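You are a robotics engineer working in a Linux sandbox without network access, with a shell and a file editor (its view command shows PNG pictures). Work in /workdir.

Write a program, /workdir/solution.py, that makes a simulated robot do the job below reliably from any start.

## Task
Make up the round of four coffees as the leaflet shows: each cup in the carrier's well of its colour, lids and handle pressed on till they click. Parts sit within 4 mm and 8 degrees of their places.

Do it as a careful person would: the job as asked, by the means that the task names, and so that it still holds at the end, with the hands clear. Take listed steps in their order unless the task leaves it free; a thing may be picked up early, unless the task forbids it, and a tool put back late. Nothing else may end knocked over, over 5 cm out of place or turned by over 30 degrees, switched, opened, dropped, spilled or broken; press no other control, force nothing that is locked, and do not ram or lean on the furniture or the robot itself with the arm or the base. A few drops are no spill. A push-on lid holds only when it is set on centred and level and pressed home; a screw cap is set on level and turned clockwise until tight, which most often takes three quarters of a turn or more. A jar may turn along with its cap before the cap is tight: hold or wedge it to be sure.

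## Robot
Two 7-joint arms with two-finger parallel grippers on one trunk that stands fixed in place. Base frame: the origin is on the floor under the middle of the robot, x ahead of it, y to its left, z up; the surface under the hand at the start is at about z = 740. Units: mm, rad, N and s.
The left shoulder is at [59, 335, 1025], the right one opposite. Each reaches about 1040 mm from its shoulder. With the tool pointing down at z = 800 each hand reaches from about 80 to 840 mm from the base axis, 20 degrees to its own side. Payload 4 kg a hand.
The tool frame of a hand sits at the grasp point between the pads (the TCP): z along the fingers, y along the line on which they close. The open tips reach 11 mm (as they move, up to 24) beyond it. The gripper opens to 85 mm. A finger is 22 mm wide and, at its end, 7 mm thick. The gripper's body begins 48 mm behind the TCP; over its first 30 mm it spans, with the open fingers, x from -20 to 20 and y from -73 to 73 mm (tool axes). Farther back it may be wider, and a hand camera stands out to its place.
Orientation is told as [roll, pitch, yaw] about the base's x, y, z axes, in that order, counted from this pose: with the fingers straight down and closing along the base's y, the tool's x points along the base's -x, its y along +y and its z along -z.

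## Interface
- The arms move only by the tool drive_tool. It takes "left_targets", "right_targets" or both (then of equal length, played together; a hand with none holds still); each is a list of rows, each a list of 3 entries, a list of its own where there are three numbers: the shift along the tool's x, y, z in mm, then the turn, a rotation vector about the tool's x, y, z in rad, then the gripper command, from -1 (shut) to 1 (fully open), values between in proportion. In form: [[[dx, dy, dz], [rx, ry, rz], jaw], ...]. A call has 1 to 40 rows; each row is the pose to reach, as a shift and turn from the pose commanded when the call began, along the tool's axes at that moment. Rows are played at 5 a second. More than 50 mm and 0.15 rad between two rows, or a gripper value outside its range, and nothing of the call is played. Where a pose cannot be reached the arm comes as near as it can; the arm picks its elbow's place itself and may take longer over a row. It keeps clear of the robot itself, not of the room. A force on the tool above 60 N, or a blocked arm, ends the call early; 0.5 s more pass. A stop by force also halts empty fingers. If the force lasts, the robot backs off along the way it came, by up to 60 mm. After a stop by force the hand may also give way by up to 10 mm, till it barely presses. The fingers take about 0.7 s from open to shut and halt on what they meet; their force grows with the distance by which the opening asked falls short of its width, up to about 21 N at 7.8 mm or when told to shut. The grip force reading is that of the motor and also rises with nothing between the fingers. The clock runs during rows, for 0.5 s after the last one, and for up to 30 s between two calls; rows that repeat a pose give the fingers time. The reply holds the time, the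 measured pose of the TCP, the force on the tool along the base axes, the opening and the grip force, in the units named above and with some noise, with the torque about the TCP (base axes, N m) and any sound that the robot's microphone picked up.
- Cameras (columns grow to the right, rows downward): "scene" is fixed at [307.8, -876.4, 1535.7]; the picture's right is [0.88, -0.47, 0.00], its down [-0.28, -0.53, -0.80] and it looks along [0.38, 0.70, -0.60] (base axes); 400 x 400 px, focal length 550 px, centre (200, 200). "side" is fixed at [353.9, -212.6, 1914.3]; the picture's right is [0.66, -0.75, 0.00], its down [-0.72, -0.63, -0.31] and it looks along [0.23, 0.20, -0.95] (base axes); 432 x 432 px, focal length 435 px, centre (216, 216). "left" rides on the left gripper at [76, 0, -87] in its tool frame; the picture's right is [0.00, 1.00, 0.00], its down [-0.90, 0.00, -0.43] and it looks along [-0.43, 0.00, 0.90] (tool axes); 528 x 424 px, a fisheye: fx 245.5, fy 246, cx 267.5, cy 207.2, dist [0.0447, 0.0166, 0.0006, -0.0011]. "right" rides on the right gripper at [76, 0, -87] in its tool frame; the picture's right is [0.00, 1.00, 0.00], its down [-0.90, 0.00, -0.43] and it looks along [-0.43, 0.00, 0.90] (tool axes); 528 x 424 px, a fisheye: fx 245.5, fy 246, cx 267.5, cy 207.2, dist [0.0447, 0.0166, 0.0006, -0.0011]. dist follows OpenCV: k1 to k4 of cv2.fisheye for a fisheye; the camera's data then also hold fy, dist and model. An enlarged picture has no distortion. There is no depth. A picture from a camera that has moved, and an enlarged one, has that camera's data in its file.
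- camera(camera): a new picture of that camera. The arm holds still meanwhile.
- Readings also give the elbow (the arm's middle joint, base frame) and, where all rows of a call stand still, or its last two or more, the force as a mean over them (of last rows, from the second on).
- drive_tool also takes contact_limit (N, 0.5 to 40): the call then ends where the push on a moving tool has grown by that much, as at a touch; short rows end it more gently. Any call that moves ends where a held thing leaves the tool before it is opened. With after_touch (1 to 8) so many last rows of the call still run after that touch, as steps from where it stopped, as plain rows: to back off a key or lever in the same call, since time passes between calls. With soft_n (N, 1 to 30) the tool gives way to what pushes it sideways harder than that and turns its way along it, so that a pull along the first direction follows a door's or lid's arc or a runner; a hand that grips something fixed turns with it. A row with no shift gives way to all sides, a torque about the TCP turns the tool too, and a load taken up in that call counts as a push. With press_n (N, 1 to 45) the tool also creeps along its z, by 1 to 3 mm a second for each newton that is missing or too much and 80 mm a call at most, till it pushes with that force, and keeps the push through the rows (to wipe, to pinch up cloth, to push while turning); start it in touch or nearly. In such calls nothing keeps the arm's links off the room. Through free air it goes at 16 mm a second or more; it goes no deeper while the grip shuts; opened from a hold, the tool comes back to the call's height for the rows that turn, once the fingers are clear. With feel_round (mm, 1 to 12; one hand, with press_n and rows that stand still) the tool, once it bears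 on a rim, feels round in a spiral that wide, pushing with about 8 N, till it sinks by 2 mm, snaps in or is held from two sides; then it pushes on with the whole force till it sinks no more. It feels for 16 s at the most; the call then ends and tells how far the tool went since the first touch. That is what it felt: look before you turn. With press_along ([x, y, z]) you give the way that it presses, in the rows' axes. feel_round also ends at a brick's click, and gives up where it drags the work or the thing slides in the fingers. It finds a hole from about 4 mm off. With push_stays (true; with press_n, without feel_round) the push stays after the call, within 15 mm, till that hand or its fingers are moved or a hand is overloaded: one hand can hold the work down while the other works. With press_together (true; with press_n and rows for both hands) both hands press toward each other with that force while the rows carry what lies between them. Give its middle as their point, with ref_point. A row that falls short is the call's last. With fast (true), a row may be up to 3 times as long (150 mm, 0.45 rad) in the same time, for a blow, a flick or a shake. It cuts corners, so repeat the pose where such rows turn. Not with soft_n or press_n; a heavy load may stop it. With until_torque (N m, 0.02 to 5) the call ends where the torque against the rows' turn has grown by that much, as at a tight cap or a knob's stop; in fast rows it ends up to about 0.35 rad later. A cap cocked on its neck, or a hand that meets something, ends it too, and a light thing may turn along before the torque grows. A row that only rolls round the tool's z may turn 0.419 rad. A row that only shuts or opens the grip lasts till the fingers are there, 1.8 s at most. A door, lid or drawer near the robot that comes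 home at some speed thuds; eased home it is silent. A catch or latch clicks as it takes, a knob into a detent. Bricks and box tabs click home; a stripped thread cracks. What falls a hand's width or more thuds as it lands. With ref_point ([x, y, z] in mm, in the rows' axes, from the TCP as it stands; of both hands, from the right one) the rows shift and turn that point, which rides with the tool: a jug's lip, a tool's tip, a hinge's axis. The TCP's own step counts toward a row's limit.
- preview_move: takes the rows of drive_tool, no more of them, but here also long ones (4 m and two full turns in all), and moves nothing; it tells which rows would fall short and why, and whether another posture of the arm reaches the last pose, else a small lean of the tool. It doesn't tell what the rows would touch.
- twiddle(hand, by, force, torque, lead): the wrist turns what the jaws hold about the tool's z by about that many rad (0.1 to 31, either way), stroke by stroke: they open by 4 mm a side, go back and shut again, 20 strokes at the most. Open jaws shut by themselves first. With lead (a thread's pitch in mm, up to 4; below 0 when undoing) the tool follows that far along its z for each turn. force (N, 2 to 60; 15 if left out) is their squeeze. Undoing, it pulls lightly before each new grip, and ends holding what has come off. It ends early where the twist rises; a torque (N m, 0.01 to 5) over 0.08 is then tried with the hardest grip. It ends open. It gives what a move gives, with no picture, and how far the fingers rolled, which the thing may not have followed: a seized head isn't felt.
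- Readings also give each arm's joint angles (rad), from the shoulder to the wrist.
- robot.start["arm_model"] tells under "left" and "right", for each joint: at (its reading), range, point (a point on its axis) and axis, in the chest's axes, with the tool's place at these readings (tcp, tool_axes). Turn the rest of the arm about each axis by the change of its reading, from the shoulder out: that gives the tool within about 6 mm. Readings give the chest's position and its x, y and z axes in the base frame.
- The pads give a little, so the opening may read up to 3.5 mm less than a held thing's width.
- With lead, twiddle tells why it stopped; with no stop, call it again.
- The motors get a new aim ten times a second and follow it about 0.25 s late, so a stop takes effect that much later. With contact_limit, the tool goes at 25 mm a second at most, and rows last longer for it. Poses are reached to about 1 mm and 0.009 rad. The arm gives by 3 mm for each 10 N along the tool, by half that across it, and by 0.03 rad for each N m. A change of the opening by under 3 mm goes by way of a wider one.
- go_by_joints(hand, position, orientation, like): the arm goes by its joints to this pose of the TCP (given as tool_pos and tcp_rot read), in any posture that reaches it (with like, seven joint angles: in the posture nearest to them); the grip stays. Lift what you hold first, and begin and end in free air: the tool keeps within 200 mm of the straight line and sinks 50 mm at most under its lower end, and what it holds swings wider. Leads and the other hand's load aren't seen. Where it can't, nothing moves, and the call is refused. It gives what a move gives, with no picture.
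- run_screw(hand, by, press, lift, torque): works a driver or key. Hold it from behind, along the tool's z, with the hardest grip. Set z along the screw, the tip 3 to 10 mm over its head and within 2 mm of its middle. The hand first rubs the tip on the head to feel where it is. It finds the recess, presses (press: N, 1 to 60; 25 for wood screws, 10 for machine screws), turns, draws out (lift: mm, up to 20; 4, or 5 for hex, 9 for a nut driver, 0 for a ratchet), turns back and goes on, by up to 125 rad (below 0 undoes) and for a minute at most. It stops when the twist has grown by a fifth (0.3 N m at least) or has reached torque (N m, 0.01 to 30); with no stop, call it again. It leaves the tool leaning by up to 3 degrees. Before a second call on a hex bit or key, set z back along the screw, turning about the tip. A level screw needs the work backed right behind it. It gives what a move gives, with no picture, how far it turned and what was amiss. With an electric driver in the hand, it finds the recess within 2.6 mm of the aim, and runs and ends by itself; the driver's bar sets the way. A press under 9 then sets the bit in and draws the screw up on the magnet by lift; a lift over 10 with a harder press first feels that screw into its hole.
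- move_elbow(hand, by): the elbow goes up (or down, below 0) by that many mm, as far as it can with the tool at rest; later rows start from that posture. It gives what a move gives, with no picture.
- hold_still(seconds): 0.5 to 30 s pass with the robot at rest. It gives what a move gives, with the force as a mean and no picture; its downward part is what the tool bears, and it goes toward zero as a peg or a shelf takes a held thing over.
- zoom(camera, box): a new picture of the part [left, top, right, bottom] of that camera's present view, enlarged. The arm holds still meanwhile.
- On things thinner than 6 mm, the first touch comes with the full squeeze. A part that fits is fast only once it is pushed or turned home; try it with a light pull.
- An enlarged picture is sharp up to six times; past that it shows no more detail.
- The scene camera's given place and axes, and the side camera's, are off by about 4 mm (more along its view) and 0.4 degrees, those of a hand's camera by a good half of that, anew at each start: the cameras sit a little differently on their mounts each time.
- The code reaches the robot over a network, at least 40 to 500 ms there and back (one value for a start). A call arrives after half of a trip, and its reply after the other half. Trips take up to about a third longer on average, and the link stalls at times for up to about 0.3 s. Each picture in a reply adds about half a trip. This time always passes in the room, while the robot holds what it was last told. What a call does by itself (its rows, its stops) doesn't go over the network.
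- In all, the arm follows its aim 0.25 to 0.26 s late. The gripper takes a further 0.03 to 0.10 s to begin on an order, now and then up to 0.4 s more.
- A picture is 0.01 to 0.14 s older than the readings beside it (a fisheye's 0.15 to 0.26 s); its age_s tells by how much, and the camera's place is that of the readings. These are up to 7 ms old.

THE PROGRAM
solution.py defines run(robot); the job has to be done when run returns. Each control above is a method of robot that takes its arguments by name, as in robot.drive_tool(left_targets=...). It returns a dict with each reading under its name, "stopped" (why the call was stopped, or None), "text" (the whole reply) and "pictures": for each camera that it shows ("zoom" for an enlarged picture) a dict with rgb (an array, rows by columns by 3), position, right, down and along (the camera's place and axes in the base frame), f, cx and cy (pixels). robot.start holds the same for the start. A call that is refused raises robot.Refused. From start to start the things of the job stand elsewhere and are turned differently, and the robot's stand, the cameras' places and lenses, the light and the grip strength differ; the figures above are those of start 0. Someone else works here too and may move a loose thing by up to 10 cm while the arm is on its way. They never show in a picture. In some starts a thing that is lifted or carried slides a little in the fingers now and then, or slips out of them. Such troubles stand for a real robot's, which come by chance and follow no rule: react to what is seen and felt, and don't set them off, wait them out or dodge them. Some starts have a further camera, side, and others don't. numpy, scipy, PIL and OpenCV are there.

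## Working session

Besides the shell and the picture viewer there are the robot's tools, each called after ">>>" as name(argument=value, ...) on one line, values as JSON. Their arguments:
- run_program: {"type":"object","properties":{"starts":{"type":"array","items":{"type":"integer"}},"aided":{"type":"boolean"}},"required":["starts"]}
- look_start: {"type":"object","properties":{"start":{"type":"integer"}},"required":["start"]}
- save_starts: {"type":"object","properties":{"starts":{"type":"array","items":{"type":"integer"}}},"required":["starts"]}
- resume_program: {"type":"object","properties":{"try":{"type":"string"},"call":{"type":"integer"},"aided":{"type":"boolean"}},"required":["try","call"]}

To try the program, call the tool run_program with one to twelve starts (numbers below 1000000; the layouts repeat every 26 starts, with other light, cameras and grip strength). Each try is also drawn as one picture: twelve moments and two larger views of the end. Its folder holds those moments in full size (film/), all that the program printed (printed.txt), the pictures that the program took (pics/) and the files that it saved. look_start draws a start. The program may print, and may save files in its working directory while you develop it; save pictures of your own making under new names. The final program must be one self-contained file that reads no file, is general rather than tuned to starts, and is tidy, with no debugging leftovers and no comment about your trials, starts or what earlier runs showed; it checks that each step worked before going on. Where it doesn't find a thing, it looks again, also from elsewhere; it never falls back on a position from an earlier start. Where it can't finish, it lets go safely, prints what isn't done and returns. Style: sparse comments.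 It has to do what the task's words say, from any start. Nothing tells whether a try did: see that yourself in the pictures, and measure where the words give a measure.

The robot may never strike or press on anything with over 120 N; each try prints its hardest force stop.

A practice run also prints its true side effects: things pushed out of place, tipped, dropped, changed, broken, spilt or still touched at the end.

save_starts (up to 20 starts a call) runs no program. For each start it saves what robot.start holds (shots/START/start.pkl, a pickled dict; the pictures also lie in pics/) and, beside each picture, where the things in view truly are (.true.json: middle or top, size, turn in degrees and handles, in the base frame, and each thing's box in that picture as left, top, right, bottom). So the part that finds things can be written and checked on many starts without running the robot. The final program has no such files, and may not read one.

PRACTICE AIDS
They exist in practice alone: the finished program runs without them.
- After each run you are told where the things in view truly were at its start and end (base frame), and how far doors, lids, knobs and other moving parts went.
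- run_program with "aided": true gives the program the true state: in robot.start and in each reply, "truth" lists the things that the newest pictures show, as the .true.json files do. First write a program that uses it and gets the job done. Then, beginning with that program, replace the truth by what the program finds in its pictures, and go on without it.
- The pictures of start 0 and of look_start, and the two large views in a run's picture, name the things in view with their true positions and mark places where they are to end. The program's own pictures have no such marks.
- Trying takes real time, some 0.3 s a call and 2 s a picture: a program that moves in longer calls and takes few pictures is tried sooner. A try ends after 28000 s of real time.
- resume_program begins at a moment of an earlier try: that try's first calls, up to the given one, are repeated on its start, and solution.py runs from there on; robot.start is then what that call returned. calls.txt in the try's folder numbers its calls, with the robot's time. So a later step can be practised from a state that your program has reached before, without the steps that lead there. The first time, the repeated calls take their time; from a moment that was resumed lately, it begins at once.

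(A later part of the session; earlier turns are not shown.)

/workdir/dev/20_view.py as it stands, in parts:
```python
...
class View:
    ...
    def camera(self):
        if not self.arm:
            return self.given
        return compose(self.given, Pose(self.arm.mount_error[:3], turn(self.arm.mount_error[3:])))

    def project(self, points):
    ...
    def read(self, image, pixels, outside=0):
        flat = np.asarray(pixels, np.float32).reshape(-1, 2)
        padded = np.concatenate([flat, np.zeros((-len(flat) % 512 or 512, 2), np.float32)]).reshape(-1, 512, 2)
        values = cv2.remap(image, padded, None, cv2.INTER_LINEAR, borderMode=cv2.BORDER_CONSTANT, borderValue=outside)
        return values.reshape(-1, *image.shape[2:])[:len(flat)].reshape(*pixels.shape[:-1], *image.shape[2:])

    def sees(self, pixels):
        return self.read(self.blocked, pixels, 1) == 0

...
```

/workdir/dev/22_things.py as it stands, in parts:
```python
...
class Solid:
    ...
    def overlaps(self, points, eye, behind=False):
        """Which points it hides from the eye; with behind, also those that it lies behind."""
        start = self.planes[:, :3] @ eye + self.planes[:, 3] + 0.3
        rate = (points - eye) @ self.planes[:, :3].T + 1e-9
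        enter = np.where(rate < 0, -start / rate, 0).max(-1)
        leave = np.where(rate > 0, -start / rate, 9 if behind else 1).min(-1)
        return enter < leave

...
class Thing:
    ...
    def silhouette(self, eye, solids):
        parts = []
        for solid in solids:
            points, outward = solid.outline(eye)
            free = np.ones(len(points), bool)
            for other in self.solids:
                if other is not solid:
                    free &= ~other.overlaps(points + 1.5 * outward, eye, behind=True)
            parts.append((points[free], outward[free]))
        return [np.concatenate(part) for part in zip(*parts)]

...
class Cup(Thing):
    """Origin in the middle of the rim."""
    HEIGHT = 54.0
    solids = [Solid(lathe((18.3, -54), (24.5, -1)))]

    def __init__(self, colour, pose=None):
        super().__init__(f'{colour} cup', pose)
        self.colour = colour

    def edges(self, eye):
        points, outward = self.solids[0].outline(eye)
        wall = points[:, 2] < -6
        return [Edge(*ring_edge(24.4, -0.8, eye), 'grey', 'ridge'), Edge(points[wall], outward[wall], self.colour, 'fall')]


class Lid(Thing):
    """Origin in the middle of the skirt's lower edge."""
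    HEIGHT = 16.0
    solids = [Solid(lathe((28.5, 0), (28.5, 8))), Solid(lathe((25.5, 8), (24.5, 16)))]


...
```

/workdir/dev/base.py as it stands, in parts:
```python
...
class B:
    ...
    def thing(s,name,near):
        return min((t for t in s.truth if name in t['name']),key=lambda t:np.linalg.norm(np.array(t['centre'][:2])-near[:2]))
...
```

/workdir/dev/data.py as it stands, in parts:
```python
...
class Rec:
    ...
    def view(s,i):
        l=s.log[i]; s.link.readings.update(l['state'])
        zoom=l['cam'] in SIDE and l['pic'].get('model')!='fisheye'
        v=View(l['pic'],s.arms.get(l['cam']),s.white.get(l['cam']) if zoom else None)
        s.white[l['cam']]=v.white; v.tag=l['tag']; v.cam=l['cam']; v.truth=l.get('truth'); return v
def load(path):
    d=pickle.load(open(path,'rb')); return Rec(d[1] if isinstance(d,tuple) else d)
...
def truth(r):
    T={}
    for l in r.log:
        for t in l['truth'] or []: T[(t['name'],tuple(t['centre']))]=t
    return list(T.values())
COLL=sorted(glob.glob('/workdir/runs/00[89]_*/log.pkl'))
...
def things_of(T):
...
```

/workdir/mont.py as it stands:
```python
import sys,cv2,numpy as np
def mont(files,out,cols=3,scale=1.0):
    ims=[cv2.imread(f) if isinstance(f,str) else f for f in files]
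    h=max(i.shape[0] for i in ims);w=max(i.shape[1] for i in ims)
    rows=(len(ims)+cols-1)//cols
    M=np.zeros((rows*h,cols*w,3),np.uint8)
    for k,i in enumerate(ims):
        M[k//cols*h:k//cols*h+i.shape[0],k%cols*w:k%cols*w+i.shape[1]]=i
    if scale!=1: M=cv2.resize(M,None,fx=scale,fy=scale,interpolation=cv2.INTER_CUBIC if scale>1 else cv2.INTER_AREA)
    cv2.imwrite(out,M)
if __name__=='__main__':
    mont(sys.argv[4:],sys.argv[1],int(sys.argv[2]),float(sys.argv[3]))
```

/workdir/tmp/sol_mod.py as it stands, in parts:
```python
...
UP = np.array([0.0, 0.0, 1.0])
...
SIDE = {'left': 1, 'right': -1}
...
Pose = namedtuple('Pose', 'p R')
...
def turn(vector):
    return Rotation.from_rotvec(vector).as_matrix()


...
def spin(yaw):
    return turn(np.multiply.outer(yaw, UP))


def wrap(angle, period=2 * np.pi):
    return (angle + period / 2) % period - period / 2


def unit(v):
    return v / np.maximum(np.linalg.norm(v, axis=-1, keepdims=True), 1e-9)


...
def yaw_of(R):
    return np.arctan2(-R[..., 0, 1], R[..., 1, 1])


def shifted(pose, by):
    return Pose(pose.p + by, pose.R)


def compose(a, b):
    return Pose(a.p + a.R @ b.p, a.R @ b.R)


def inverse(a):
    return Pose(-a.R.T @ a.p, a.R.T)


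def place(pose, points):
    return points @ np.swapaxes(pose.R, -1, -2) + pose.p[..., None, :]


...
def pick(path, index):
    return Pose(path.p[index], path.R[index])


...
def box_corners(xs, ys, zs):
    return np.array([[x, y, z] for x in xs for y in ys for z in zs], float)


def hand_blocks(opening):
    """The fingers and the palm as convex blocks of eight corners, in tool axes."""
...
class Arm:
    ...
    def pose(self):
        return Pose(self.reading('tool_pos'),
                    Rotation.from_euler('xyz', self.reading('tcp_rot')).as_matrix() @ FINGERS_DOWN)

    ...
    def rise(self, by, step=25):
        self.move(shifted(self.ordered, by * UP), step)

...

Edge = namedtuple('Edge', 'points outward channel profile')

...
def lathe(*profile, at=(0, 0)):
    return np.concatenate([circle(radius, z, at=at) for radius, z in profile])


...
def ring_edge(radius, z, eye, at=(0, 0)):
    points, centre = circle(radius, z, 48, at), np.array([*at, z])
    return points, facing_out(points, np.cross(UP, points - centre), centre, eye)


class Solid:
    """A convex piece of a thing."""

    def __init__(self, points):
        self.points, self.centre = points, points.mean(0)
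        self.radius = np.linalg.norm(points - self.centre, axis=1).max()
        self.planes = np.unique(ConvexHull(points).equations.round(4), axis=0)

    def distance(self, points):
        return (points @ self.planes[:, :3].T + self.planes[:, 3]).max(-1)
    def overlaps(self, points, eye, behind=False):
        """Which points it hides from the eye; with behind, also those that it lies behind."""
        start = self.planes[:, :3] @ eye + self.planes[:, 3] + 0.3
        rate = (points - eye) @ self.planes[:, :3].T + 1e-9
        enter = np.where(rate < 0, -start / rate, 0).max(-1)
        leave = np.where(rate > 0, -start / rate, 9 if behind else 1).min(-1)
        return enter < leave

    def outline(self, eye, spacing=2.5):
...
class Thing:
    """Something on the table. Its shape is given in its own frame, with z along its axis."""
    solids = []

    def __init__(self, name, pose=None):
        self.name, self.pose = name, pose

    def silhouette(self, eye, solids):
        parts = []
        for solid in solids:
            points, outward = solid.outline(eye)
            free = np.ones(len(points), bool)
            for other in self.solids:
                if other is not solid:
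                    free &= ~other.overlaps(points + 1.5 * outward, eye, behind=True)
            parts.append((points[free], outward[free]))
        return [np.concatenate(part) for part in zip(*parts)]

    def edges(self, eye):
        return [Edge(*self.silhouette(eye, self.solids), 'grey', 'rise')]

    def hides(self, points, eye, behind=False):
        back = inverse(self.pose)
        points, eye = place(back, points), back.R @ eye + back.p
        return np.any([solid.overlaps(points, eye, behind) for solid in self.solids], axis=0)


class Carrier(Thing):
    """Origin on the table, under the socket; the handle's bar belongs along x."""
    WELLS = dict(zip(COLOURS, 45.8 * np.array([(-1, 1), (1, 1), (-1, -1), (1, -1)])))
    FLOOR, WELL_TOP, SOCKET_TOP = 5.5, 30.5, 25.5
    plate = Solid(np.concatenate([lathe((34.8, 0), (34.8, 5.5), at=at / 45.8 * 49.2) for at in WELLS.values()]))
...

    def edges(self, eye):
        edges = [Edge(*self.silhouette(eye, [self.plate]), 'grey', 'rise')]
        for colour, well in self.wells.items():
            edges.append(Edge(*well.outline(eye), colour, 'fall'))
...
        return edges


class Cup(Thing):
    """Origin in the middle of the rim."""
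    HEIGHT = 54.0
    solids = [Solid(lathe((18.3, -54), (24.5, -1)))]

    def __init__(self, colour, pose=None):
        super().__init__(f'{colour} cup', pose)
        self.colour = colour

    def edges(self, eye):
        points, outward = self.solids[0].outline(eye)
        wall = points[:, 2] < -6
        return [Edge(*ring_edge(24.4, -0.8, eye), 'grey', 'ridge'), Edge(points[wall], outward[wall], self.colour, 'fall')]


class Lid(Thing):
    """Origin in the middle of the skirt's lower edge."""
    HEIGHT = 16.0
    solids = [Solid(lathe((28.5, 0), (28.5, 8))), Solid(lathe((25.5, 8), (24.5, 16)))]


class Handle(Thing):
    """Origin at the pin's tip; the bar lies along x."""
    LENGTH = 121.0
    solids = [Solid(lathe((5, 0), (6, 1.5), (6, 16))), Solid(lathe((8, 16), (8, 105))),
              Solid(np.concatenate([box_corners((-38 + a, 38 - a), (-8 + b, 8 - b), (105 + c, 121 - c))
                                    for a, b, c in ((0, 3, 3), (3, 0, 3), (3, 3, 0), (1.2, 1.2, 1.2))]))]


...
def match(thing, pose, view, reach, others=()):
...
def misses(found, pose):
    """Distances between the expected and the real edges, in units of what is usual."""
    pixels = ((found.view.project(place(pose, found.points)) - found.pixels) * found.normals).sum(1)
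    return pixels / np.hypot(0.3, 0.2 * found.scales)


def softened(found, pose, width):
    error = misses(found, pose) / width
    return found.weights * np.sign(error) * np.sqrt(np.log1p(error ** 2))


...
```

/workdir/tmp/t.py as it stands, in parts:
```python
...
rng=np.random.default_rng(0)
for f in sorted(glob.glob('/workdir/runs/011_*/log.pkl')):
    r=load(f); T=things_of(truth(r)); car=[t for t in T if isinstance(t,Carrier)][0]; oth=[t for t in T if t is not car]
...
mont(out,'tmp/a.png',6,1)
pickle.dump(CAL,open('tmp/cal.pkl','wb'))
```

View /workdir/tmp/a.png

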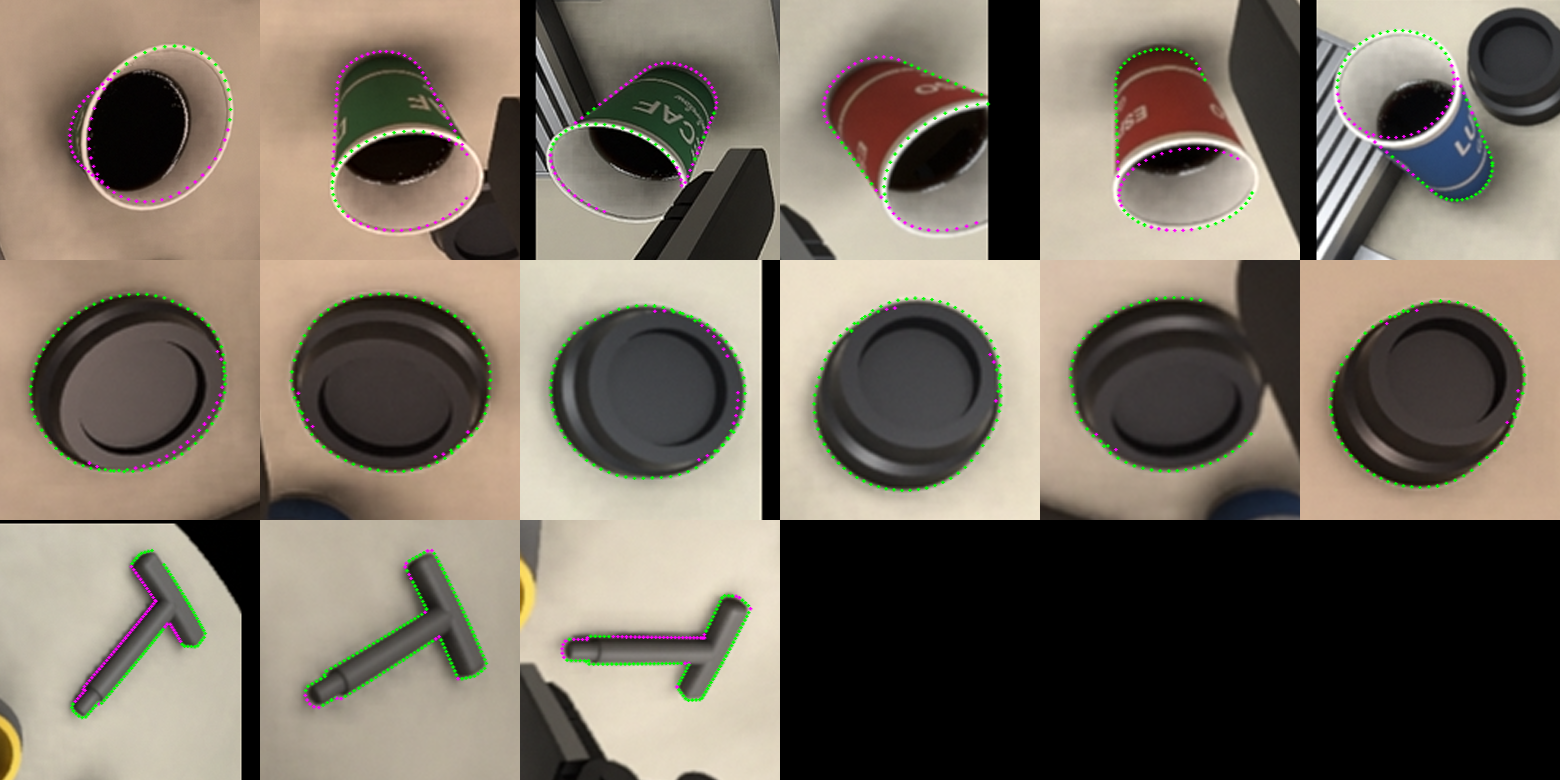

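```bash
cd /workdir && export PYTHONPATH=dev:$PYTHONPATH OMP_NUM_THREADS=1 OPENBLAS_NUM_THREADS=1 && cat > tmp/s2.py <<'E'
from data import *
CAL=pickle.load(open('tmp/cal.pkl','rb')); D={'Cup':[],'Lid':[],'Handle':[]}
for f in sorted(glob.glob('/workdir/runs/011_*/log.pkl')):
    r=load(f); T=things_of(truth(r))
    for h in SIDE: r.arms[h].mount_error=CAL[f,h]
    V=[r.view(i) for i,l in enumerate(r.log) if l['tag'] in('cal','calz')]
    for t in T[1:] if isinstance(T[0],Carrier) else T:
        if isinstance(t,Carrier): continue
        vs=[v for v in V if np.linalg.norm(t.pose.p-v.camera.p)<380 and v.sees(v.project(place(t.pose,t.solids[-1].points))).mean()>.8]
        if len(vs)>=3: D[type(t).__name__].append((t,vs,[o for o in T if o is not t]))
def refine(kind,x,build,deform):
    objs=D[kind]; off=np.zeros((len(objs),2)); x=np.array(x,float)
    for span in (3,2,2,1.5,1.5):
        build(x)
        M=[[match(t,shifted(t.pose,np.r_[o,0]),v,span,oth) for v in vs] for (t,vs,oth),o in zip(objs,off)]
        def res(X):
            d=X[:len(x)]; out=[X[len(x):],d]
            for (t,vs,oth),o,ms in zip(objs,X[len(x):].reshape(-1,2),M):
                out+=[softened(m._replace(points=deform(m.points,x,d)),shifted(t.pose,np.r_[o,0]),span/1.5) for m in ms]
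            return np.concatenate(out)
        X=least_squares(res,np.r_[0*x,off.ravel()],method='lm',max_nfev=400,xtol=1e-3).x; x+=X[:len(x)]; off=X[len(x):].reshape(-1,2)
        print(kind,x,np.mean([np.mean(abs(misses(m,shifted(t.pose,np.r_[o,0])))<2.5) for (t,_,_),o,ms in zip(objs,off,M) for m in ms]).round(2))
    print(off.T)
def bcup(x):
    Cup.solids=[Solid(lathe((x[2],x[3]),(x[4],-1)))]
    def edges(self,eye):
        points,outward=self.solids[0].outline(eye); wall=points[:,2]<-6
        return [Edge(*ring_edge(x[0],x[1],eye),'grey','ridge'),Edge(points[wall],outward[wall],self.colour,'fall')]
    Cup.edges=edges
def dcup(P,x,d):
    rad=unit(P*[1,1,0]); rim=(P[:,2]>-5)[:,None]; t=((P[:,2]+1)/(x[3]+1))[:,None]
    return P+np.where(rim,rad*d[0]+UP*d[1],rad*(t*d[2]+(1-t)*d[4])+UP*t*d[3])
refine('Cup',[25.6,-.5,17.5,-54,24.5],bcup,dcup)
def blid(x): Lid.solids=[Solid(lathe((x[0],0),(x[1],x[2]))),Solid(lathe((25.5,x[2]+.01),(x[3],x[4])))]
def dlid(P,x,d):
    rad=unit(P*[1,1,0]); up=(P[:,2]>x[2]+.005)[:,None]; t=(P[:,2]/x[2])[:,None]
    return P+np.where(up,rad*d[3]+UP*d[4],rad*((1-t)*d[0]+t*d[1])+UP*t*d[2])
refine('Lid',[28.5,28.5,8,24.5,16],blid,dlid)
E
python3 tmp/s2.py
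```

```text
Cup [ 25.65  -0.48  17.84 -51.53  25.5 ] 0.72
Cup [ 25.66  -0.47  17.92 -51.27  25.61] 0.82
Cup [ 25.66  -0.46  17.93 -51.22  25.67] 0.82
Cup [ 25.67  -0.45  17.91 -51.22  25.65] 0.83
Cup [ 25.67  -0.45  17.9  -51.23  25.67] 0.82
[[-0.33  0.45  0.34 -0.22  0.16  0.12 -0.97 -0.21]
 [-0.56 -0.28 -0.3  -1.12 -0.17 -0.08  0.15 -1.3 ]]
Lid [28.25 28.13  9.27 25.46 14.56] 0.86
Lid [28.19 27.85 10.62 26.22 13.78] 0.83
Lid [28.13 27.5  11.98 27.05 12.78] 0.78
Lid [28.13 27.36 12.31 27.58 11.97] 0.79
Lid [28.13 27.47 12.11 27.58 11.97] 0.79
[[-0.55  0.    0.92 -1.48 -0.7 ]
 [ 1.32 -1.13  0.57  0.31  1.08]]
```

```bash
cd /workdir && export PYTHONPATH=dev:$PYTHONPATH OMP_NUM_THREADS=1 OPENBLAS_NUM_THREADS=1 && python3 - <<'E'
s=open('dev/22_things.py').read()
s=s.replace("free &= ~other.overlaps(points + 1.5 * outward, eye, behind=True)","free &= ~other.overlaps(points + np.multiply.outer([0, 2], outward), eye, behind=True).any(0)")
s=s.replace("lathe((18.3, -54), (24.5, -1))","lathe((17.8, -52), (25.6, -1))").replace("ring_edge(24.4, -0.8, eye)","ring_edge(25.65, -0.5, eye)")
open('dev/22_things.py','w').write(s)
E
sed -i "s/^refine('Cup'/#refine('Cup'/; s/\[28.5,28.5,8,24.5,16\]/[28.3,28.3,6,24.5,15.5]/" tmp/s2.py; python3 tmp/s2.py; python3 - <<'E'
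from data import *
ims=[]
r=load('runs/005_start2/log.pkl')
for i,l in enumerate(r.log): print(i,l['cam'],l['tag'],l['pic'].get('model'),np.array(l['state'][l['cam']+'_tool_pos']) if l['cam'] in SIDE else '', l['state'].get(l['cam']+'_opening'))
ims=[r.log[i]['pic']['rgb'][...,::-1] for i in range(len(r.log))]
mont(ims[:12],'tmp/a.png',4,.75)
E
```

```text
Lid [28.27 28.43  7.77 24.99 15.03] 0.87
Lid [28.25 28.41  7.95 24.7  15.36] 0.93
Lid [28.25 28.4   8.01 24.63 15.46] 0.93
Lid [28.24 28.4   8.03 24.57 15.54] 0.92
Lid [28.24 28.4   8.03 24.55 15.57] 0.92
[[-0.72 -0.31  1.05 -1.17 -0.68]
 [ 1.28 -1.05  0.91  0.57  0.85]]
0 right lift fisheye [ 612.8 -188.   859.6] 57.1
1 right liftz None [ 612.8 -188.   859.6] 57.1
2 right over fisheye [643.2  52.4 857.8] 57.1
3 right over fisheye [644.8  53.  825.7] 57.1
4 right touch fisheye [644.9  53.1 816.1] 57.1
5 right press fisheye [645.6  53.6 814.4] 57.1
6 scene s None  None
7 right after fisheye [644.8  53.4 860.1] 71.8
8 right lift fisheye [ 529.4 -361.3  860.7] 56.3
9 right liftz None [ 529.4 -361.3  860.7] 56.3
10 right over fisheye [551.6  52.4 859.7] 56.3
11 right over fisheye [555.3  51.3 826.7] 56.3
12 right touch fisheye [555.2  51.7 821.5] 56.3
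13 right press fisheye [554.5  53.2 815.2] 56.3
14 scene s None  None
15 right after fisheye [555.3  52.8 860.1] 72.8
16 right lift fisheye [ 741.2 -130.3  859.4] 56.6
17 right liftz None [ 741.2 -130.3  859.4] 56.6
18 right over fisheye [552.3 -38.3 859.8] 56.6
19 right over fisheye [558.9 -40.7 827.3] 56.6
20 right touch fisheye [558.6 -40.2 821.8] 56.6
21 right press fisheye [556.9 -38.1 814. ] 56.6
22 scene s None  None
23 right after fisheye [559.5 -40.  859.9] 72.7
```

View /workdir/tmp/a.png

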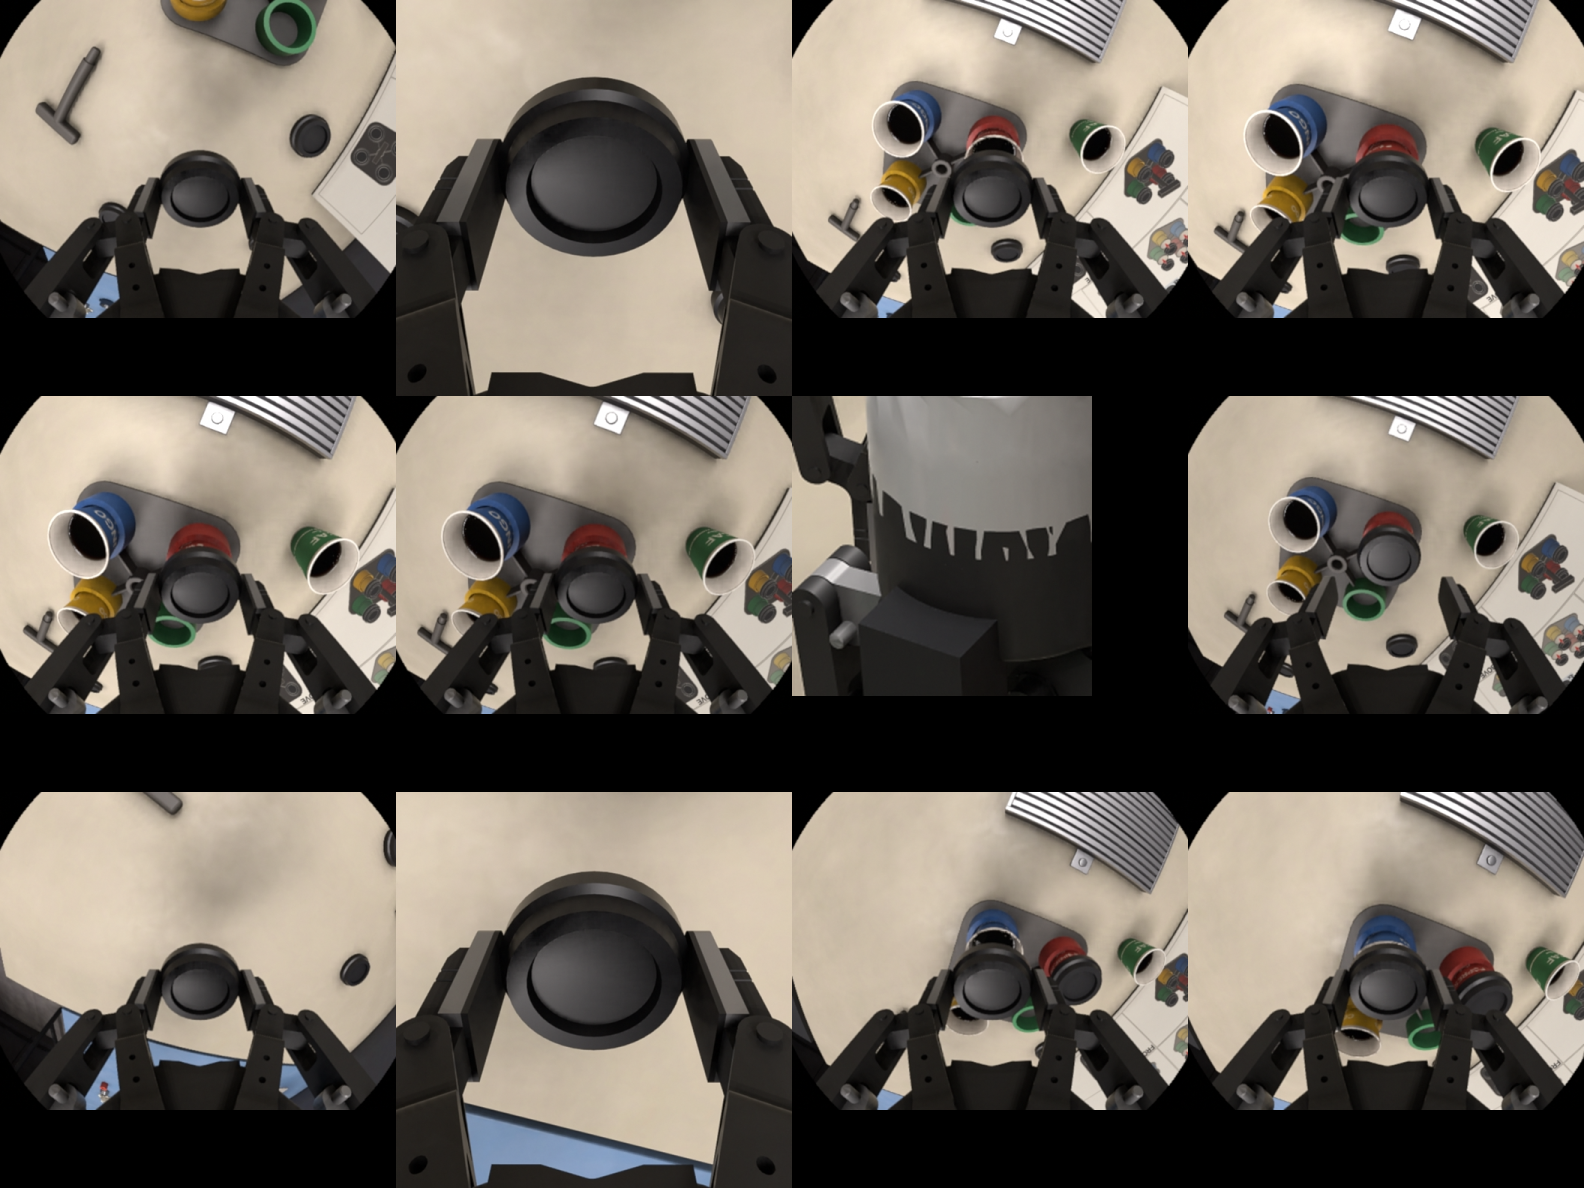

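```bash
cd /workdir && export PYTHONPATH=dev:$PYTHONPATH OMP_NUM_THREADS=1 OPENBLAS_NUM_THREADS=1 && sed -i 's/lathe((28.5, 0), (28.5, 8))), Solid(lathe((25.5, 8), (24.5, 16)))/lathe((28.3, 0), (28.4, 8))), Solid(lathe((25.5, 8), (24.6, 15.6)))/' dev/22_things.py && cat > tmp/t.py <<'E'
from data import *
ims=[]
L={0:(959,25,-92),3:(907,-10,-86),8:(905,-40,-88)}
for s,(x,y,yaw) in L.items():
    r=load(f'runs/011_start{s}/log.pkl')
    R=spin(np.radians(yaw+90)); o=np.array([x,y,740])+R@[-93,0,0]; lean=np.radians(32)
    u,w=np.meshgrid(np.arange(-230,230,1.),np.arange(330,-40,-1.))
    P=o+np.stack([w*np.sin(lean),-u,w*np.cos(lean)],-1)@R.T
    for i in [0,2]+[i for i,l in enumerate(r.log) if l['tag']=='cal'][:1]+[i for i,l in enumerate(r.log) if l['tag']=='cal'][5:6]:
        v=r.view(i); im=v.read(v.rgb,v.project(P)).astype(np.uint8)[...,::-1].copy()
        im[30::50,::3]=(255,0,255); im[::3,30::50]=(255,0,255); im[330]=(0,0,255); im[:,230]=(0,0,255); ims.append(im)
mont(ims,'tmp/a.png',4,.9)
E
python3 tmp/t.py
```

```text
(no output)
```

View /workdir/tmp/a.png

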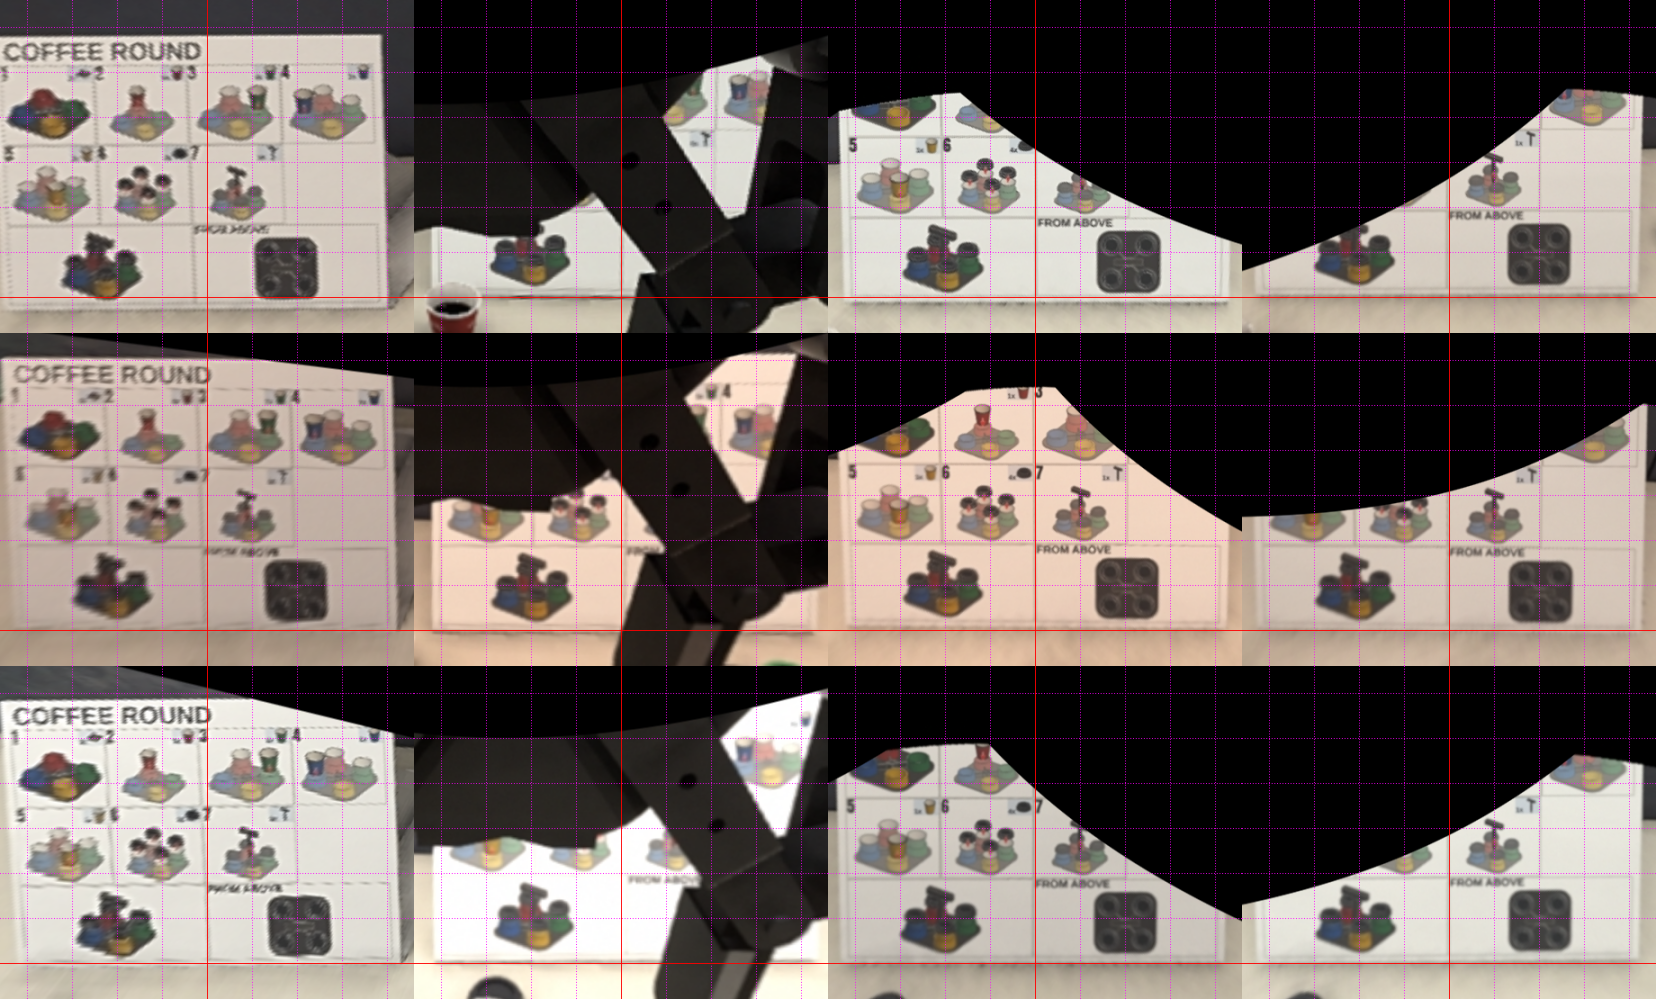

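```bash
cd /workdir && export PYTHONPATH=dev:$PYTHONPATH OMP_NUM_THREADS=1 OPENBLAS_NUM_THREADS=1 && cat > dev/20_view.py <<'E'


COLOURS = ('red', 'green', 'blue', 'yellow')
HUES = {'red': (0.0, 0.45), 'green': (2.45, 0.6), 'blue': (3.8, 0.5), 'yellow': (0.85, 0.35)}
NOMINAL_TABLE = 740.0
CAMERA_MOUNT = np.array([76.0, 0.0, -87.0])


def ramp(value, start, end):
    return np.clip((value - start) / (end - start), 0, 1)


def grid(xs, ys, zs):
    return np.stack(np.meshgrid(xs, ys, zs), -1).reshape(-1, 3).astype(float)


class View:
    """One picture with its camera. Colours are taken relative to the table's."""

    def __init__(self, picture, arm=None, white=None):
        self.data, self.arm = picture, arm
        self.rgb = np.asarray(picture['rgb'], np.float32)
        axes = Rotation.from_matrix(np.array([picture[k] for k in ('right', 'down', 'along')]).T).as_matrix()
        self.given = Pose(np.array(picture['position'], float), axes)
        self.blocked = np.zeros(self.rgb.shape[:2], np.uint8)
        if picture.get('model') == 'fisheye':
            rows, columns = np.indices(self.blocked.shape)
            self.blocked[np.hypot(columns - picture['cx'], rows - picture['cy']) > 1.12 * picture['f']] = 1
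        if arm:
            self.tool = arm.pose
            self.given = Pose(self.tool.p + self.tool.R @ CAMERA_MOUNT, axes)
            self.block_hand(arm.opening)
        self.white = self.table_colour() if white is None else white
        self.channels = self.split()

    @property
    def camera(self):
        if not self.arm:
            return self.given
        return compose(self.given, Pose(self.arm.mount_error[:3], turn(self.arm.mount_error[3:])))

    def project(self, points):
        camera, data = self.camera, self.data
        local = (points - camera.p) @ camera.R
        if data.get('model') == 'fisheye':
            radius = np.hypot(local[..., 0], local[..., 1]) + 1e-9
            angle = np.minimum(np.arctan2(radius, local[..., 2]), 1.7)
            scale = angle * np.polyval([*data['dist'][::-1], 1], angle ** 2) / radius
        else:
            scale = 1 / np.maximum(local[..., 2], 1e-3)
        focal = [data['f'], data.get('fy', data['f'])]
        return local[..., :2] * scale[..., None] * focal + [data['cx'] - 0.5, data['cy'] - 0.5]

    def block_hand(self, opening):
        grow = max(1, round(self.data['f'] * 0.022))
        for block in hand_blocks(opening):
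            outline = np.concatenate([block, (block[:, None] + block[None]).reshape(-1, 3) / 2])
            pixels = np.clip(self.project(place(self.tool, outline)), -5000, 5000)
            hull = cv2.convexHull(pixels.round().astype(np.int32))
            cv2.fillConvexPoly(self.blocked, hull, 1)
            cv2.polylines(self.blocked, [hull], True, 1, 2 * grow)

    def read(self, image, pixels, outside=0):
        flat = np.asarray(pixels, np.float32).reshape(-1, 2)
        padded = np.concatenate([flat, np.zeros((-len(flat) % 512 or 512, 2), np.float32)]).reshape(-1, 512, 2)
        values = cv2.remap(image, padded, None, cv2.INTER_LINEAR, borderMode=cv2.BORDER_CONSTANT, borderValue=outside)
        return values.reshape(-1, *image.shape[2:])[:len(flat)].reshape(*pixels.shape[:-1], *image.shape[2:])

    def sees(self, pixels):
        return self.read(self.blocked, pixels, 1) == 0

    def table_colour(self):
        pixels = self.project(grid(np.arange(330, 850, 8), np.arange(-500, 500, 8), NOMINAL_TABLE))
        colours = self.read(self.rgb, pixels[self.sees(pixels)])
        if len(colours) < 50:
            colours = self.rgb.reshape(-1, 3)
        return np.median(colours[colours.sum(1) >= np.quantile(colours.sum(1), 0.4)], axis=0) + 1e-3

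    def split(self):
        """Contrasts for finding edges, and shares from 0 to 1 for telling what is where."""
        r, g, b = np.moveaxis(self.rgb / self.white, -1, 0).astype(np.float32)
        grey = (r + g + b) / 3
        channels = {'grey': grey, 'bright': np.max([r, g, b], axis=0),
                    'red': r - g, 'green': g - r, 'blue': b - r, 'yellow': (r + g) / 2 - b}
        u, v = r - (g + b) / 2, 0.866 * (g - b)
        coloured = ramp(np.hypot(u, v) / (grey + 0.2), 0.16, 0.27)
        for colour, (hue, width) in HUES.items():
            channels['is ' + colour] = coloured * ramp(abs(wrap(np.arctan2(v, u) - hue)), width + 0.1, width - 0.1)
            channels['not ' + colour] = 1 - channels['is ' + colour]
        channels['plain'] = 1 - coloured
        channels['dark'] = ramp(grey, 0.75, 0.55) * (1 - coloured)
        channels['pale'] = ramp(grey, 0.5, 0.72)
        return channels
E
cat > dev/22_things.py <<'E'


Edge = namedtuple('Edge', 'points outward channel profile')
Probe = namedtuple('Probe', 'points normals channel')


def circle(radius, z=0.0, count=32, at=(0, 0)):
    angles = np.linspace(0, 2 * np.pi, count, endpoint=False)
    return np.stack([at[0] + radius * np.cos(angles), at[1] + radius * np.sin(angles), np.full(count, z)], 1)


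def lathe(*profile, count=32, at=(0, 0)):
    return np.concatenate([circle(radius, z, count, at) for radius, z in profile])


def ring_probe(channel, profile, count, rise, at=(0, 0)):
    """Points round an axis whose surface faces outward, and upward by rise."""
    return Probe(lathe(*profile, count=count, at=at), unit(lathe(*[(1, rise)] * len(profile), count=count)), channel)


def facing_out(points, tangents, centre, eye):
    across = unit(np.cross(tangents, points - eye))
    return across * np.sign(((points - centre) * across).sum(1, keepdims=True))


def ring_edge(radius, z, eye, at=(0, 0)):
    points, centre = circle(radius, z, 48, at), np.array([*at, z])
    return points, facing_out(points, np.cross(UP, points - centre), centre, eye)


class Solid:
    """A convex piece of a thing."""

    def __init__(self, points):
        self.points, self.centre = points, points.mean(0)
        self.radius = np.linalg.norm(points - self.centre, axis=1).max()
        self.planes = np.unique(ConvexHull(points).equations.round(4), axis=0)

    def distance(self, points):
        return (points @ self.planes[:, :3].T + self.planes[:, 3]).max(-1)

    def overlaps(self, points, eye, behind=False):
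        """Which points it hides from the eye; with behind, also those that it lies behind."""
        start = self.planes[:, :3] @ eye + self.planes[:, 3] + 0.3
        rate = (points - eye) @ self.planes[:, :3].T + 1e-9
        enter = np.where(rate < 0, -start / rate, 0).max(-1)
        leave = np.where(rate > 0, -start / rate, 9 if behind else 1).min(-1)
        return enter < leave

    def outline(self, eye, spacing=2.5):
        axes = np.linalg.svd((self.centre - eye)[None])[2]
        local = (self.points - eye) @ axes.T
        corners = self.points[cv2.convexHull(np.float32(1000 * local[:, 1:] / local[:, :1]), returnPoints=False)[:, 0]]
        sides = np.roll(corners, -1, axis=0) - corners
        ends = np.cumsum(np.linalg.norm(np.cross(sides, axes[0]), axis=1))
        at = np.interp(np.arange(spacing / 2, ends[-1], spacing), [0, *ends], np.arange(len(ends) + 1))
        side = at.astype(int)
        points = corners[side] + (at - side)[:, None] * sides[side]
        return points, facing_out(points, sides[side], self.centre, eye)


class Thing:
    """Something on the table. Its shape is given in its own frame, with z along its axis.

    levels: the heights over the table at which its origin may rest; stances: how it may stand there.
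    """
    solids, probes, levels, stances = [], [], [0], np.eye(3)[None]
    leeway = (6, 6, 0, 0, 0, 0)

    def __init__(self, name, pose=None):
        self.name, self.pose = name, pose

    @property
    def middle(self):
        return self.pose.p + self.pose.R @ np.mean([solid.centre for solid in self.solids], axis=0)

    def silhouette(self, eye, solids):
        parts = []
        for solid in solids:
            points, outward = solid.outline(eye)
            free = np.ones(len(points), bool)
            for other in self.solids:
                if other is not solid:
                    free &= ~other.overlaps(points + np.multiply.outer([0, 2], outward), eye, behind=True).any(0)
            parts.append((points[free], outward[free]))
        return [np.concatenate(part) for part in zip(*parts)]

    def edges(self, eye):
        return [Edge(*self.silhouette(eye, self.solids), 'grey', 'rise')]

    def hides(self, points, eye, behind=False):
        back = inverse(self.pose)
        points, eye = place(back, points), back.R @ eye + back.p
        return np.any([solid.overlaps(points, eye, behind) for solid in self.solids], axis=0)

    def distance(self, points, within=40):
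        points = (points - self.pose.p) @ self.pose.R
        distances = np.full(points.shape[:-1], float(within))
        for solid in self.solids:
            near = ((points - solid.centre) ** 2).sum(-1) < (solid.radius + within) ** 2
            distances[near] = np.minimum(distances[near], solid.distance(points[near]))
        return distances


class Carrier(Thing):
    """Origin on the table, under the socket; the handle's bar belongs along x."""
    CORNERS = dict(zip(COLOURS, np.array([(-1, 1), (1, 1), (-1, -1), (1, -1)])))
    WELLS = {colour: 45.8 * corner for colour, corner in CORNERS.items()}
    FLOOR, WELL_TOP, SOCKET_TOP = 6.5, 30.5, 25.5
    plate = Solid(np.concatenate([lathe((34.8, 0), (34.8, 5.5), at=49.2 * corner) for corner in CORNERS.values()]))
    wells = {colour: Solid(lathe((27.8, 5.5), (27.3, 30.5), at=at)) for colour, at in WELLS.items()}
    solids = [plate, Solid(lathe((11.3, 5.5), (11.3, 25.5))), *wells.values()]
    probes = [[Probe(circle(12, 15, 4), UP, 'dark')],
              [ring_probe('is ' + colour, [(25.5, 26)], 8, 0.5, at) for colour, at in WELLS.items()],
              [ring_probe('dark', [(50, 5.5), (75, 5.5)], 4, 0.8)],
              [Probe(np.concatenate([grid(93, (-35, 0, 35), 0) @ R for R in spin(np.arange(4) * np.pi / 2)]), UP, 'pale')]]
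    stances = spin(np.arange(0, 2 * np.pi, 0.11))
    leeway = (6, 6, 0, 0, 0, 0.1)

    def edges(self, eye):
        edges = [Edge(*self.silhouette(eye, [self.plate]), 'grey', 'rise')]
        for colour, well in self.wells.items():
            edges.append(Edge(*well.outline(eye), colour, 'fall'))
            edges.append(Edge(*ring_edge(22.4, self.WELL_TOP, eye, self.WELLS[colour]), 'bright', 'rise'))
        return edges


class Cup(Thing):
    """Origin in the middle of the rim."""
    HEIGHT = 54.0
    solids = [Solid(lathe((17.8, -52), (25.6, -1)))]
    levels = [54, 71]
    leeway = (6, 6, 8, 0.03, 0.03, 0)

    def __init__(self, colour, pose=None):
        super().__init__(f'{colour} cup', pose)
        self.colour = colour
        self.probes = [[ring_probe('is ' + colour, [(21.5, -25)], 6, -0.3)],
                       [ring_probe('is ' + colour, [(23, -10), (18, -42)], 9, -0.3)],
                       [Probe(circle(14, 0, 6), UP, 'plain')],
                       [Probe(circle(7, -6, 4), UP, 'not ' + colour)]]

    def edges(self, eye):
        points, outward = self.solids[0].outline(eye)
        wall = points[:, 2] < -6
        return [Edge(*ring_edge(25.65, -0.5, eye), 'grey', 'ridge'),
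                Edge(points[wall], outward[wall], self.colour, 'fall')]


class Lid(Thing):
    """Origin in the middle of the skirt's lower edge."""
    HEIGHT = 16.0
    solids = [Solid(lathe((28.3, 0), (28.4, 8))), Solid(lathe((25.5, 8), (24.6, 15.6)))]
    probes = [[Probe(circle(10, 10, 3), UP, 'dark')], [Probe(circle(23, 8, 10), UP, 'dark')],
              [ring_probe('pale', [(38, 0)], 14, 0.8)]]
    leeway = (6, 6, 4, 0, 0, 0)


class Handle(Thing):
    """Origin at the pin's tip; the bar lies along x."""
    LENGTH = 121.0
    solids = [Solid(lathe((5, 0), (6, 1.5), (6, 16))), Solid(lathe((8, 16), (8, 105))),
              Solid(np.concatenate([box_corners((-38 + a, 38 - a), (-8 + b, 8 - b), (105 + c, 121 - c))
                                    for a, b, c in ((0, 3, 3), (3, 0, 3), (3, 3, 0), (1.2, 1.2, 1.2))]))]
    FACE = np.array([0.0, 1.0, 0.0])
    probes = [[Probe(grid(0, 0, 3), FACE, 'dark')], [Probe(grid(0, 0, (20, 50, 80, 110)), FACE, 'dark')],
              [Probe(grid((-32, -16, 16, 32), 0, 113), FACE, 'dark')],
              [Probe(np.concatenate([grid((-19, 19), -4, (5, 35, 65, 90)), grid(0, -4, (-9, 132))]), FACE, 'pale')]]
    levels = [8]
    stances = spin(np.arange(0, 2 * np.pi, 0.07)) @ turn([np.pi / 2, 0, 0])
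    leeway = (6, 6, 1.5, 0, 0, 0.08)


class Leaflet(Thing):
    """Origin in the middle of its lower edge; it leans back along x. Known by its two lowest drawings."""
    SHEET = turn([0, 0.57, 0]).T
    FACE = np.array([-1.0, 0.0, 0.0]) @ SHEET
    solids = [Solid(np.concatenate([grid((-6, 195), (-212, 212), (0, 8)), grid((148, 195), (-212, 212), 268)]))]
    probes = [[Probe(grid(0, (-125, -79), (22, 68)) @ SHEET, FACE, 'dark')],
              [Probe(grid(0, (-150, -54, 0, 45, 165), (20, 45, 70)) @ SHEET, FACE, 'pale'),
               Probe(grid(0, (-120, -85), (3, 100)) @ SHEET, FACE, 'pale')],
              [Probe(np.array([[0, 103, 68], [0, 128, 48], [0, 78, 50], [0, 100, 40]]) @ SHEET, FACE, 'dark')]]
    stances = spin(np.arange(-0.4, 0.41, 0.04))
E
cat > dev/26_search.py <<'E'


def rate(probes, poses, views):
    """The share of the probes' points that look as they should, for each pose."""
    total, weight = 0.3 * 0.03, 0.03
    for probe in probes:
        points = place(poses, probe.points)
        normals = np.atleast_2d(probe.normals) @ np.swapaxes(poses.R, -1, -2)
        for view in views:
            rays = view.camera.p - points
            distances = np.sqrt((rays * rays).sum(-1))
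            pixels = view.project(points)
            weights = ramp((rays * normals).sum(-1) / distances, 0, 0.25) * view.sees(pixels)
            weights *= np.minimum(view.data['f'] / distances, 0.8) / len(probes)
            total = total + (weights * view.read(view.channels[probe.channel], pixels)).mean(-1)
            weight = weight + weights.mean(-1)
    return total / weight


def candidates(thing, spots, views, count=5):
    """The likeliest poses of a thing, well apart, with their scores."""
    poses, scores = Pose(spots, thing.stances[len(thing.stances) // 2]), np.ones(len(spots))
    for stage, probes in enumerate(thing.probes):
        scores = scores * rate(probes, poses, views)
        keep = np.argsort(-scores)[:min(30000 // (1 if stage else len(thing.stances) ** 0.4), 1e9).__int__()]
        keep = keep[scores[keep] > 0.33 * 0.6 ** stage]
        if stage:
            poses, scores = pick(poses, keep), scores[keep]
        else:
            turns = len(thing.stances)
            poses = Pose(np.repeat(spots[keep], turns, 0), np.tile(thing.stances, (len(keep), 1, 1)))
            scores = np.repeat(scores[keep], turns)
    found = []
    while len(found) < count and scores.any():
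        best = scores.argmax()
        found.append((pick(poses, best), scores[best]))
        scores = scores * (np.linalg.norm(poses.p - poses.p[best], axis=1) > 16)
    return found
E
cat > tmp/t.py <<'E'
from data import *
import time
for f in COLL:
    r=load(f); T=things_of(truth(r)); lf=[t for t in truth(r) if t['name']=='leaflet']
    vs=[r.view(i) for i,l in enumerate(r.log) if l['tag'] in('start','survey')]
    print(f[14:-8])
    done=False
    for t in T+[Leaflet('leaflet')]:
        if isinstance(t,Lid):
            if done: continue
            done=True
        t0=time.time()
        spots=grid(np.arange(330,1040,5),np.arange(-600,600,5),740+np.array(t.levels))
        C=candidates(t,spots,vs,6 if isinstance(t,Lid) else 3)
        tr=[o.pose.p for o in T if o.name==t.name]
        print('  %-10s %.1fs'%(t.name,time.time()-t0),*[f'{s:.2f}@{min(np.linalg.norm(p.p-q) for q in tr):.0f}' if tr else f'{s:.2f}@{p.p} {np.degrees(yaw_of(p.R)):.0f}' for p,s in C])
E
python3 tmp/t.py
```

```text
008_start0
  carrier    30.4s 0.56@2 0.21@19 0.19@16
  red cup    1.2s 0.52@7 0.38@23 0.34@11
  green cup  1.4s 0.28@223 0.23@215 0.18@229
  blue cup   0.9s 0.43@6 0.35@120 0.34@123
  yellow cup 0.7s 0.54@1 0.41@23 0.40@375
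  lid        0.3s 0.83@2 0.83@3 0.81@4 0.71@5 0.55@23 0.47@157
  handle     6.3s 0.47@7 0.31@465 0.31@518
  leaflet    6.0s 0.65@[860.  35. 740.] -2 0.43@[1025. -415.  740.] -14 0.41@[ 850. -165.  740.] -7
008_start13
  carrier    60.6s 0.62@3 0.22@15 0.17@23
  red cup    1.3s 0.52@1 0.50@21 0.47@438
  green cup  0.7s 0.43@373 0.35@383 0.34@387
  blue cup   0.6s 0.69@3 0.38@28 0.37@330
  yellow cup 0.6s 0.68@1 0.39@24 0.39@252
  lid        0.2s 0.95@4 0.95@2 0.79@4 0.69@4 0.53@316 0.49@164
  handle     4.5s 0.74@5 0.46@843 0.41@856
  leaflet    8.5s 0.83@[815. -75. 740.] -0 0.52@[ 995. -420.  740.] -0 0.50@[ 995. -385.  740.] -23
009_start11
  carrier    22.4s 0.60@2 0.22@20 0.17@20
  red cup    0.6s 0.55@5 0.32@221 0.30@196
  green cup  1.0s 0.23@435 0.22@425 0.21@441
  blue cup   0.8s 0.45@2 0.34@1080 0.32@358
  yellow cup 0.5s 0.70@6 0.35@18 0.28@30
  lid        0.2s 0.95@3 0.90@6 0.90@6 0.81@5 0.55@216 0.52@350
  handle     5.1s 0.52@4 0.47@687 0.46@466
  leaflet    5.7s 0.85@[855.  45. 740.] -5 0.46@[905.  35. 740.] 21 0.45@[860.  25. 740.] -0
009_start15
  carrier    28.3s 0.68@2 0.20@19 0.19@21
  red cup    0.5s 0.53@6 0.42@22 0.30@342
  green cup  0.5s 0.37@290 0.35@290 0.28@306
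  blue cup   0.6s 0.80@3 0.55@19 0.32@148
  yellow cup 1.0s 0.69@2 0.36@263 0.35@23
  lid        0.3s 0.95@4 0.86@3 0.72@5 0.59@3 0.55@218 0.47@20
  handle     7.6s 0.55@5 0.51@874 0.44@884
  leaflet    5.9s 0.85@[790. -75. 740.] -2 0.53@[1035. -215.  740.] -23 0.52@[1015. -365.  740.] -23
009_start3
  carrier    30.0s 0.79@1 0.22@18 0.21@21
  red cup    0.9s 0.78@2 0.58@27 0.49@380
  green cup  0.8s 0.45@214 0.32@225 0.31@190
  blue cup   0.6s 0.50@4 0.39@192 0.38@212
  yellow cup 0.5s 0.59@1 0.36@23 0.36@392
  lid        0.3s 0.92@1 0.87@4 0.77@2 0.68@1 0.60@232 0.47@396
  handle     11.4s 0.62@8 0.37@889 0.37@634
  leaflet    7.6s 0.85@[820. -15. 740.] 5 0.50@[1010. -410.  740.] -11 0.49@[1020. -375.  740.] -21
009_start6
  carrier    14.9s 0.77@0 0.22@20 0.19@18
  red cup    0.6s 0.71@4 0.45@66 0.40@82
  green cup  0.5s 0.39@293 0.36@280 0.30@291
  blue cup   0.6s 0.71@963 0.59@956 0.53@8
  yellow cup 0.6s 0.69@8 0.34@20 0.29@13
  lid        0.3s 0.97@1 0.91@4 0.82@3 0.76@6 0.64@169 0.59@312
  handle     3.2s 0.68@5 0.47@501 0.40@581
  leaflet    2.0s 0.82@[870.  20. 740.] -0 0.39@[885.  10. 740.] 9 0.38@[895.  40. 740.] 21
009_start8
  carrier    22.1s 0.79@1 0.21@20 0.19@21
  red cup    0.9s 0.63@1 0.41@236 0.34@247
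  green cup  1.1s 0.24@267 0.22@3 0.21@276
  blue cup   1.0s 0.57@0 0.31@20 0.29@755
  yellow cup 0.7s 0.66@4 0.59@25 0.31@309
  lid        0.4s 0.89@3 0.86@1 0.64@3 0.61@170 0.58@4 0.47@557
  handle     6.1s 0.55@4 0.44@613 0.33@513
  leaflet    4.6s 0.90@[815. -40. 740.] 2 0.52@[1035.  540.  740.] -23 0.52@[1020. -430.  740.] -11
```

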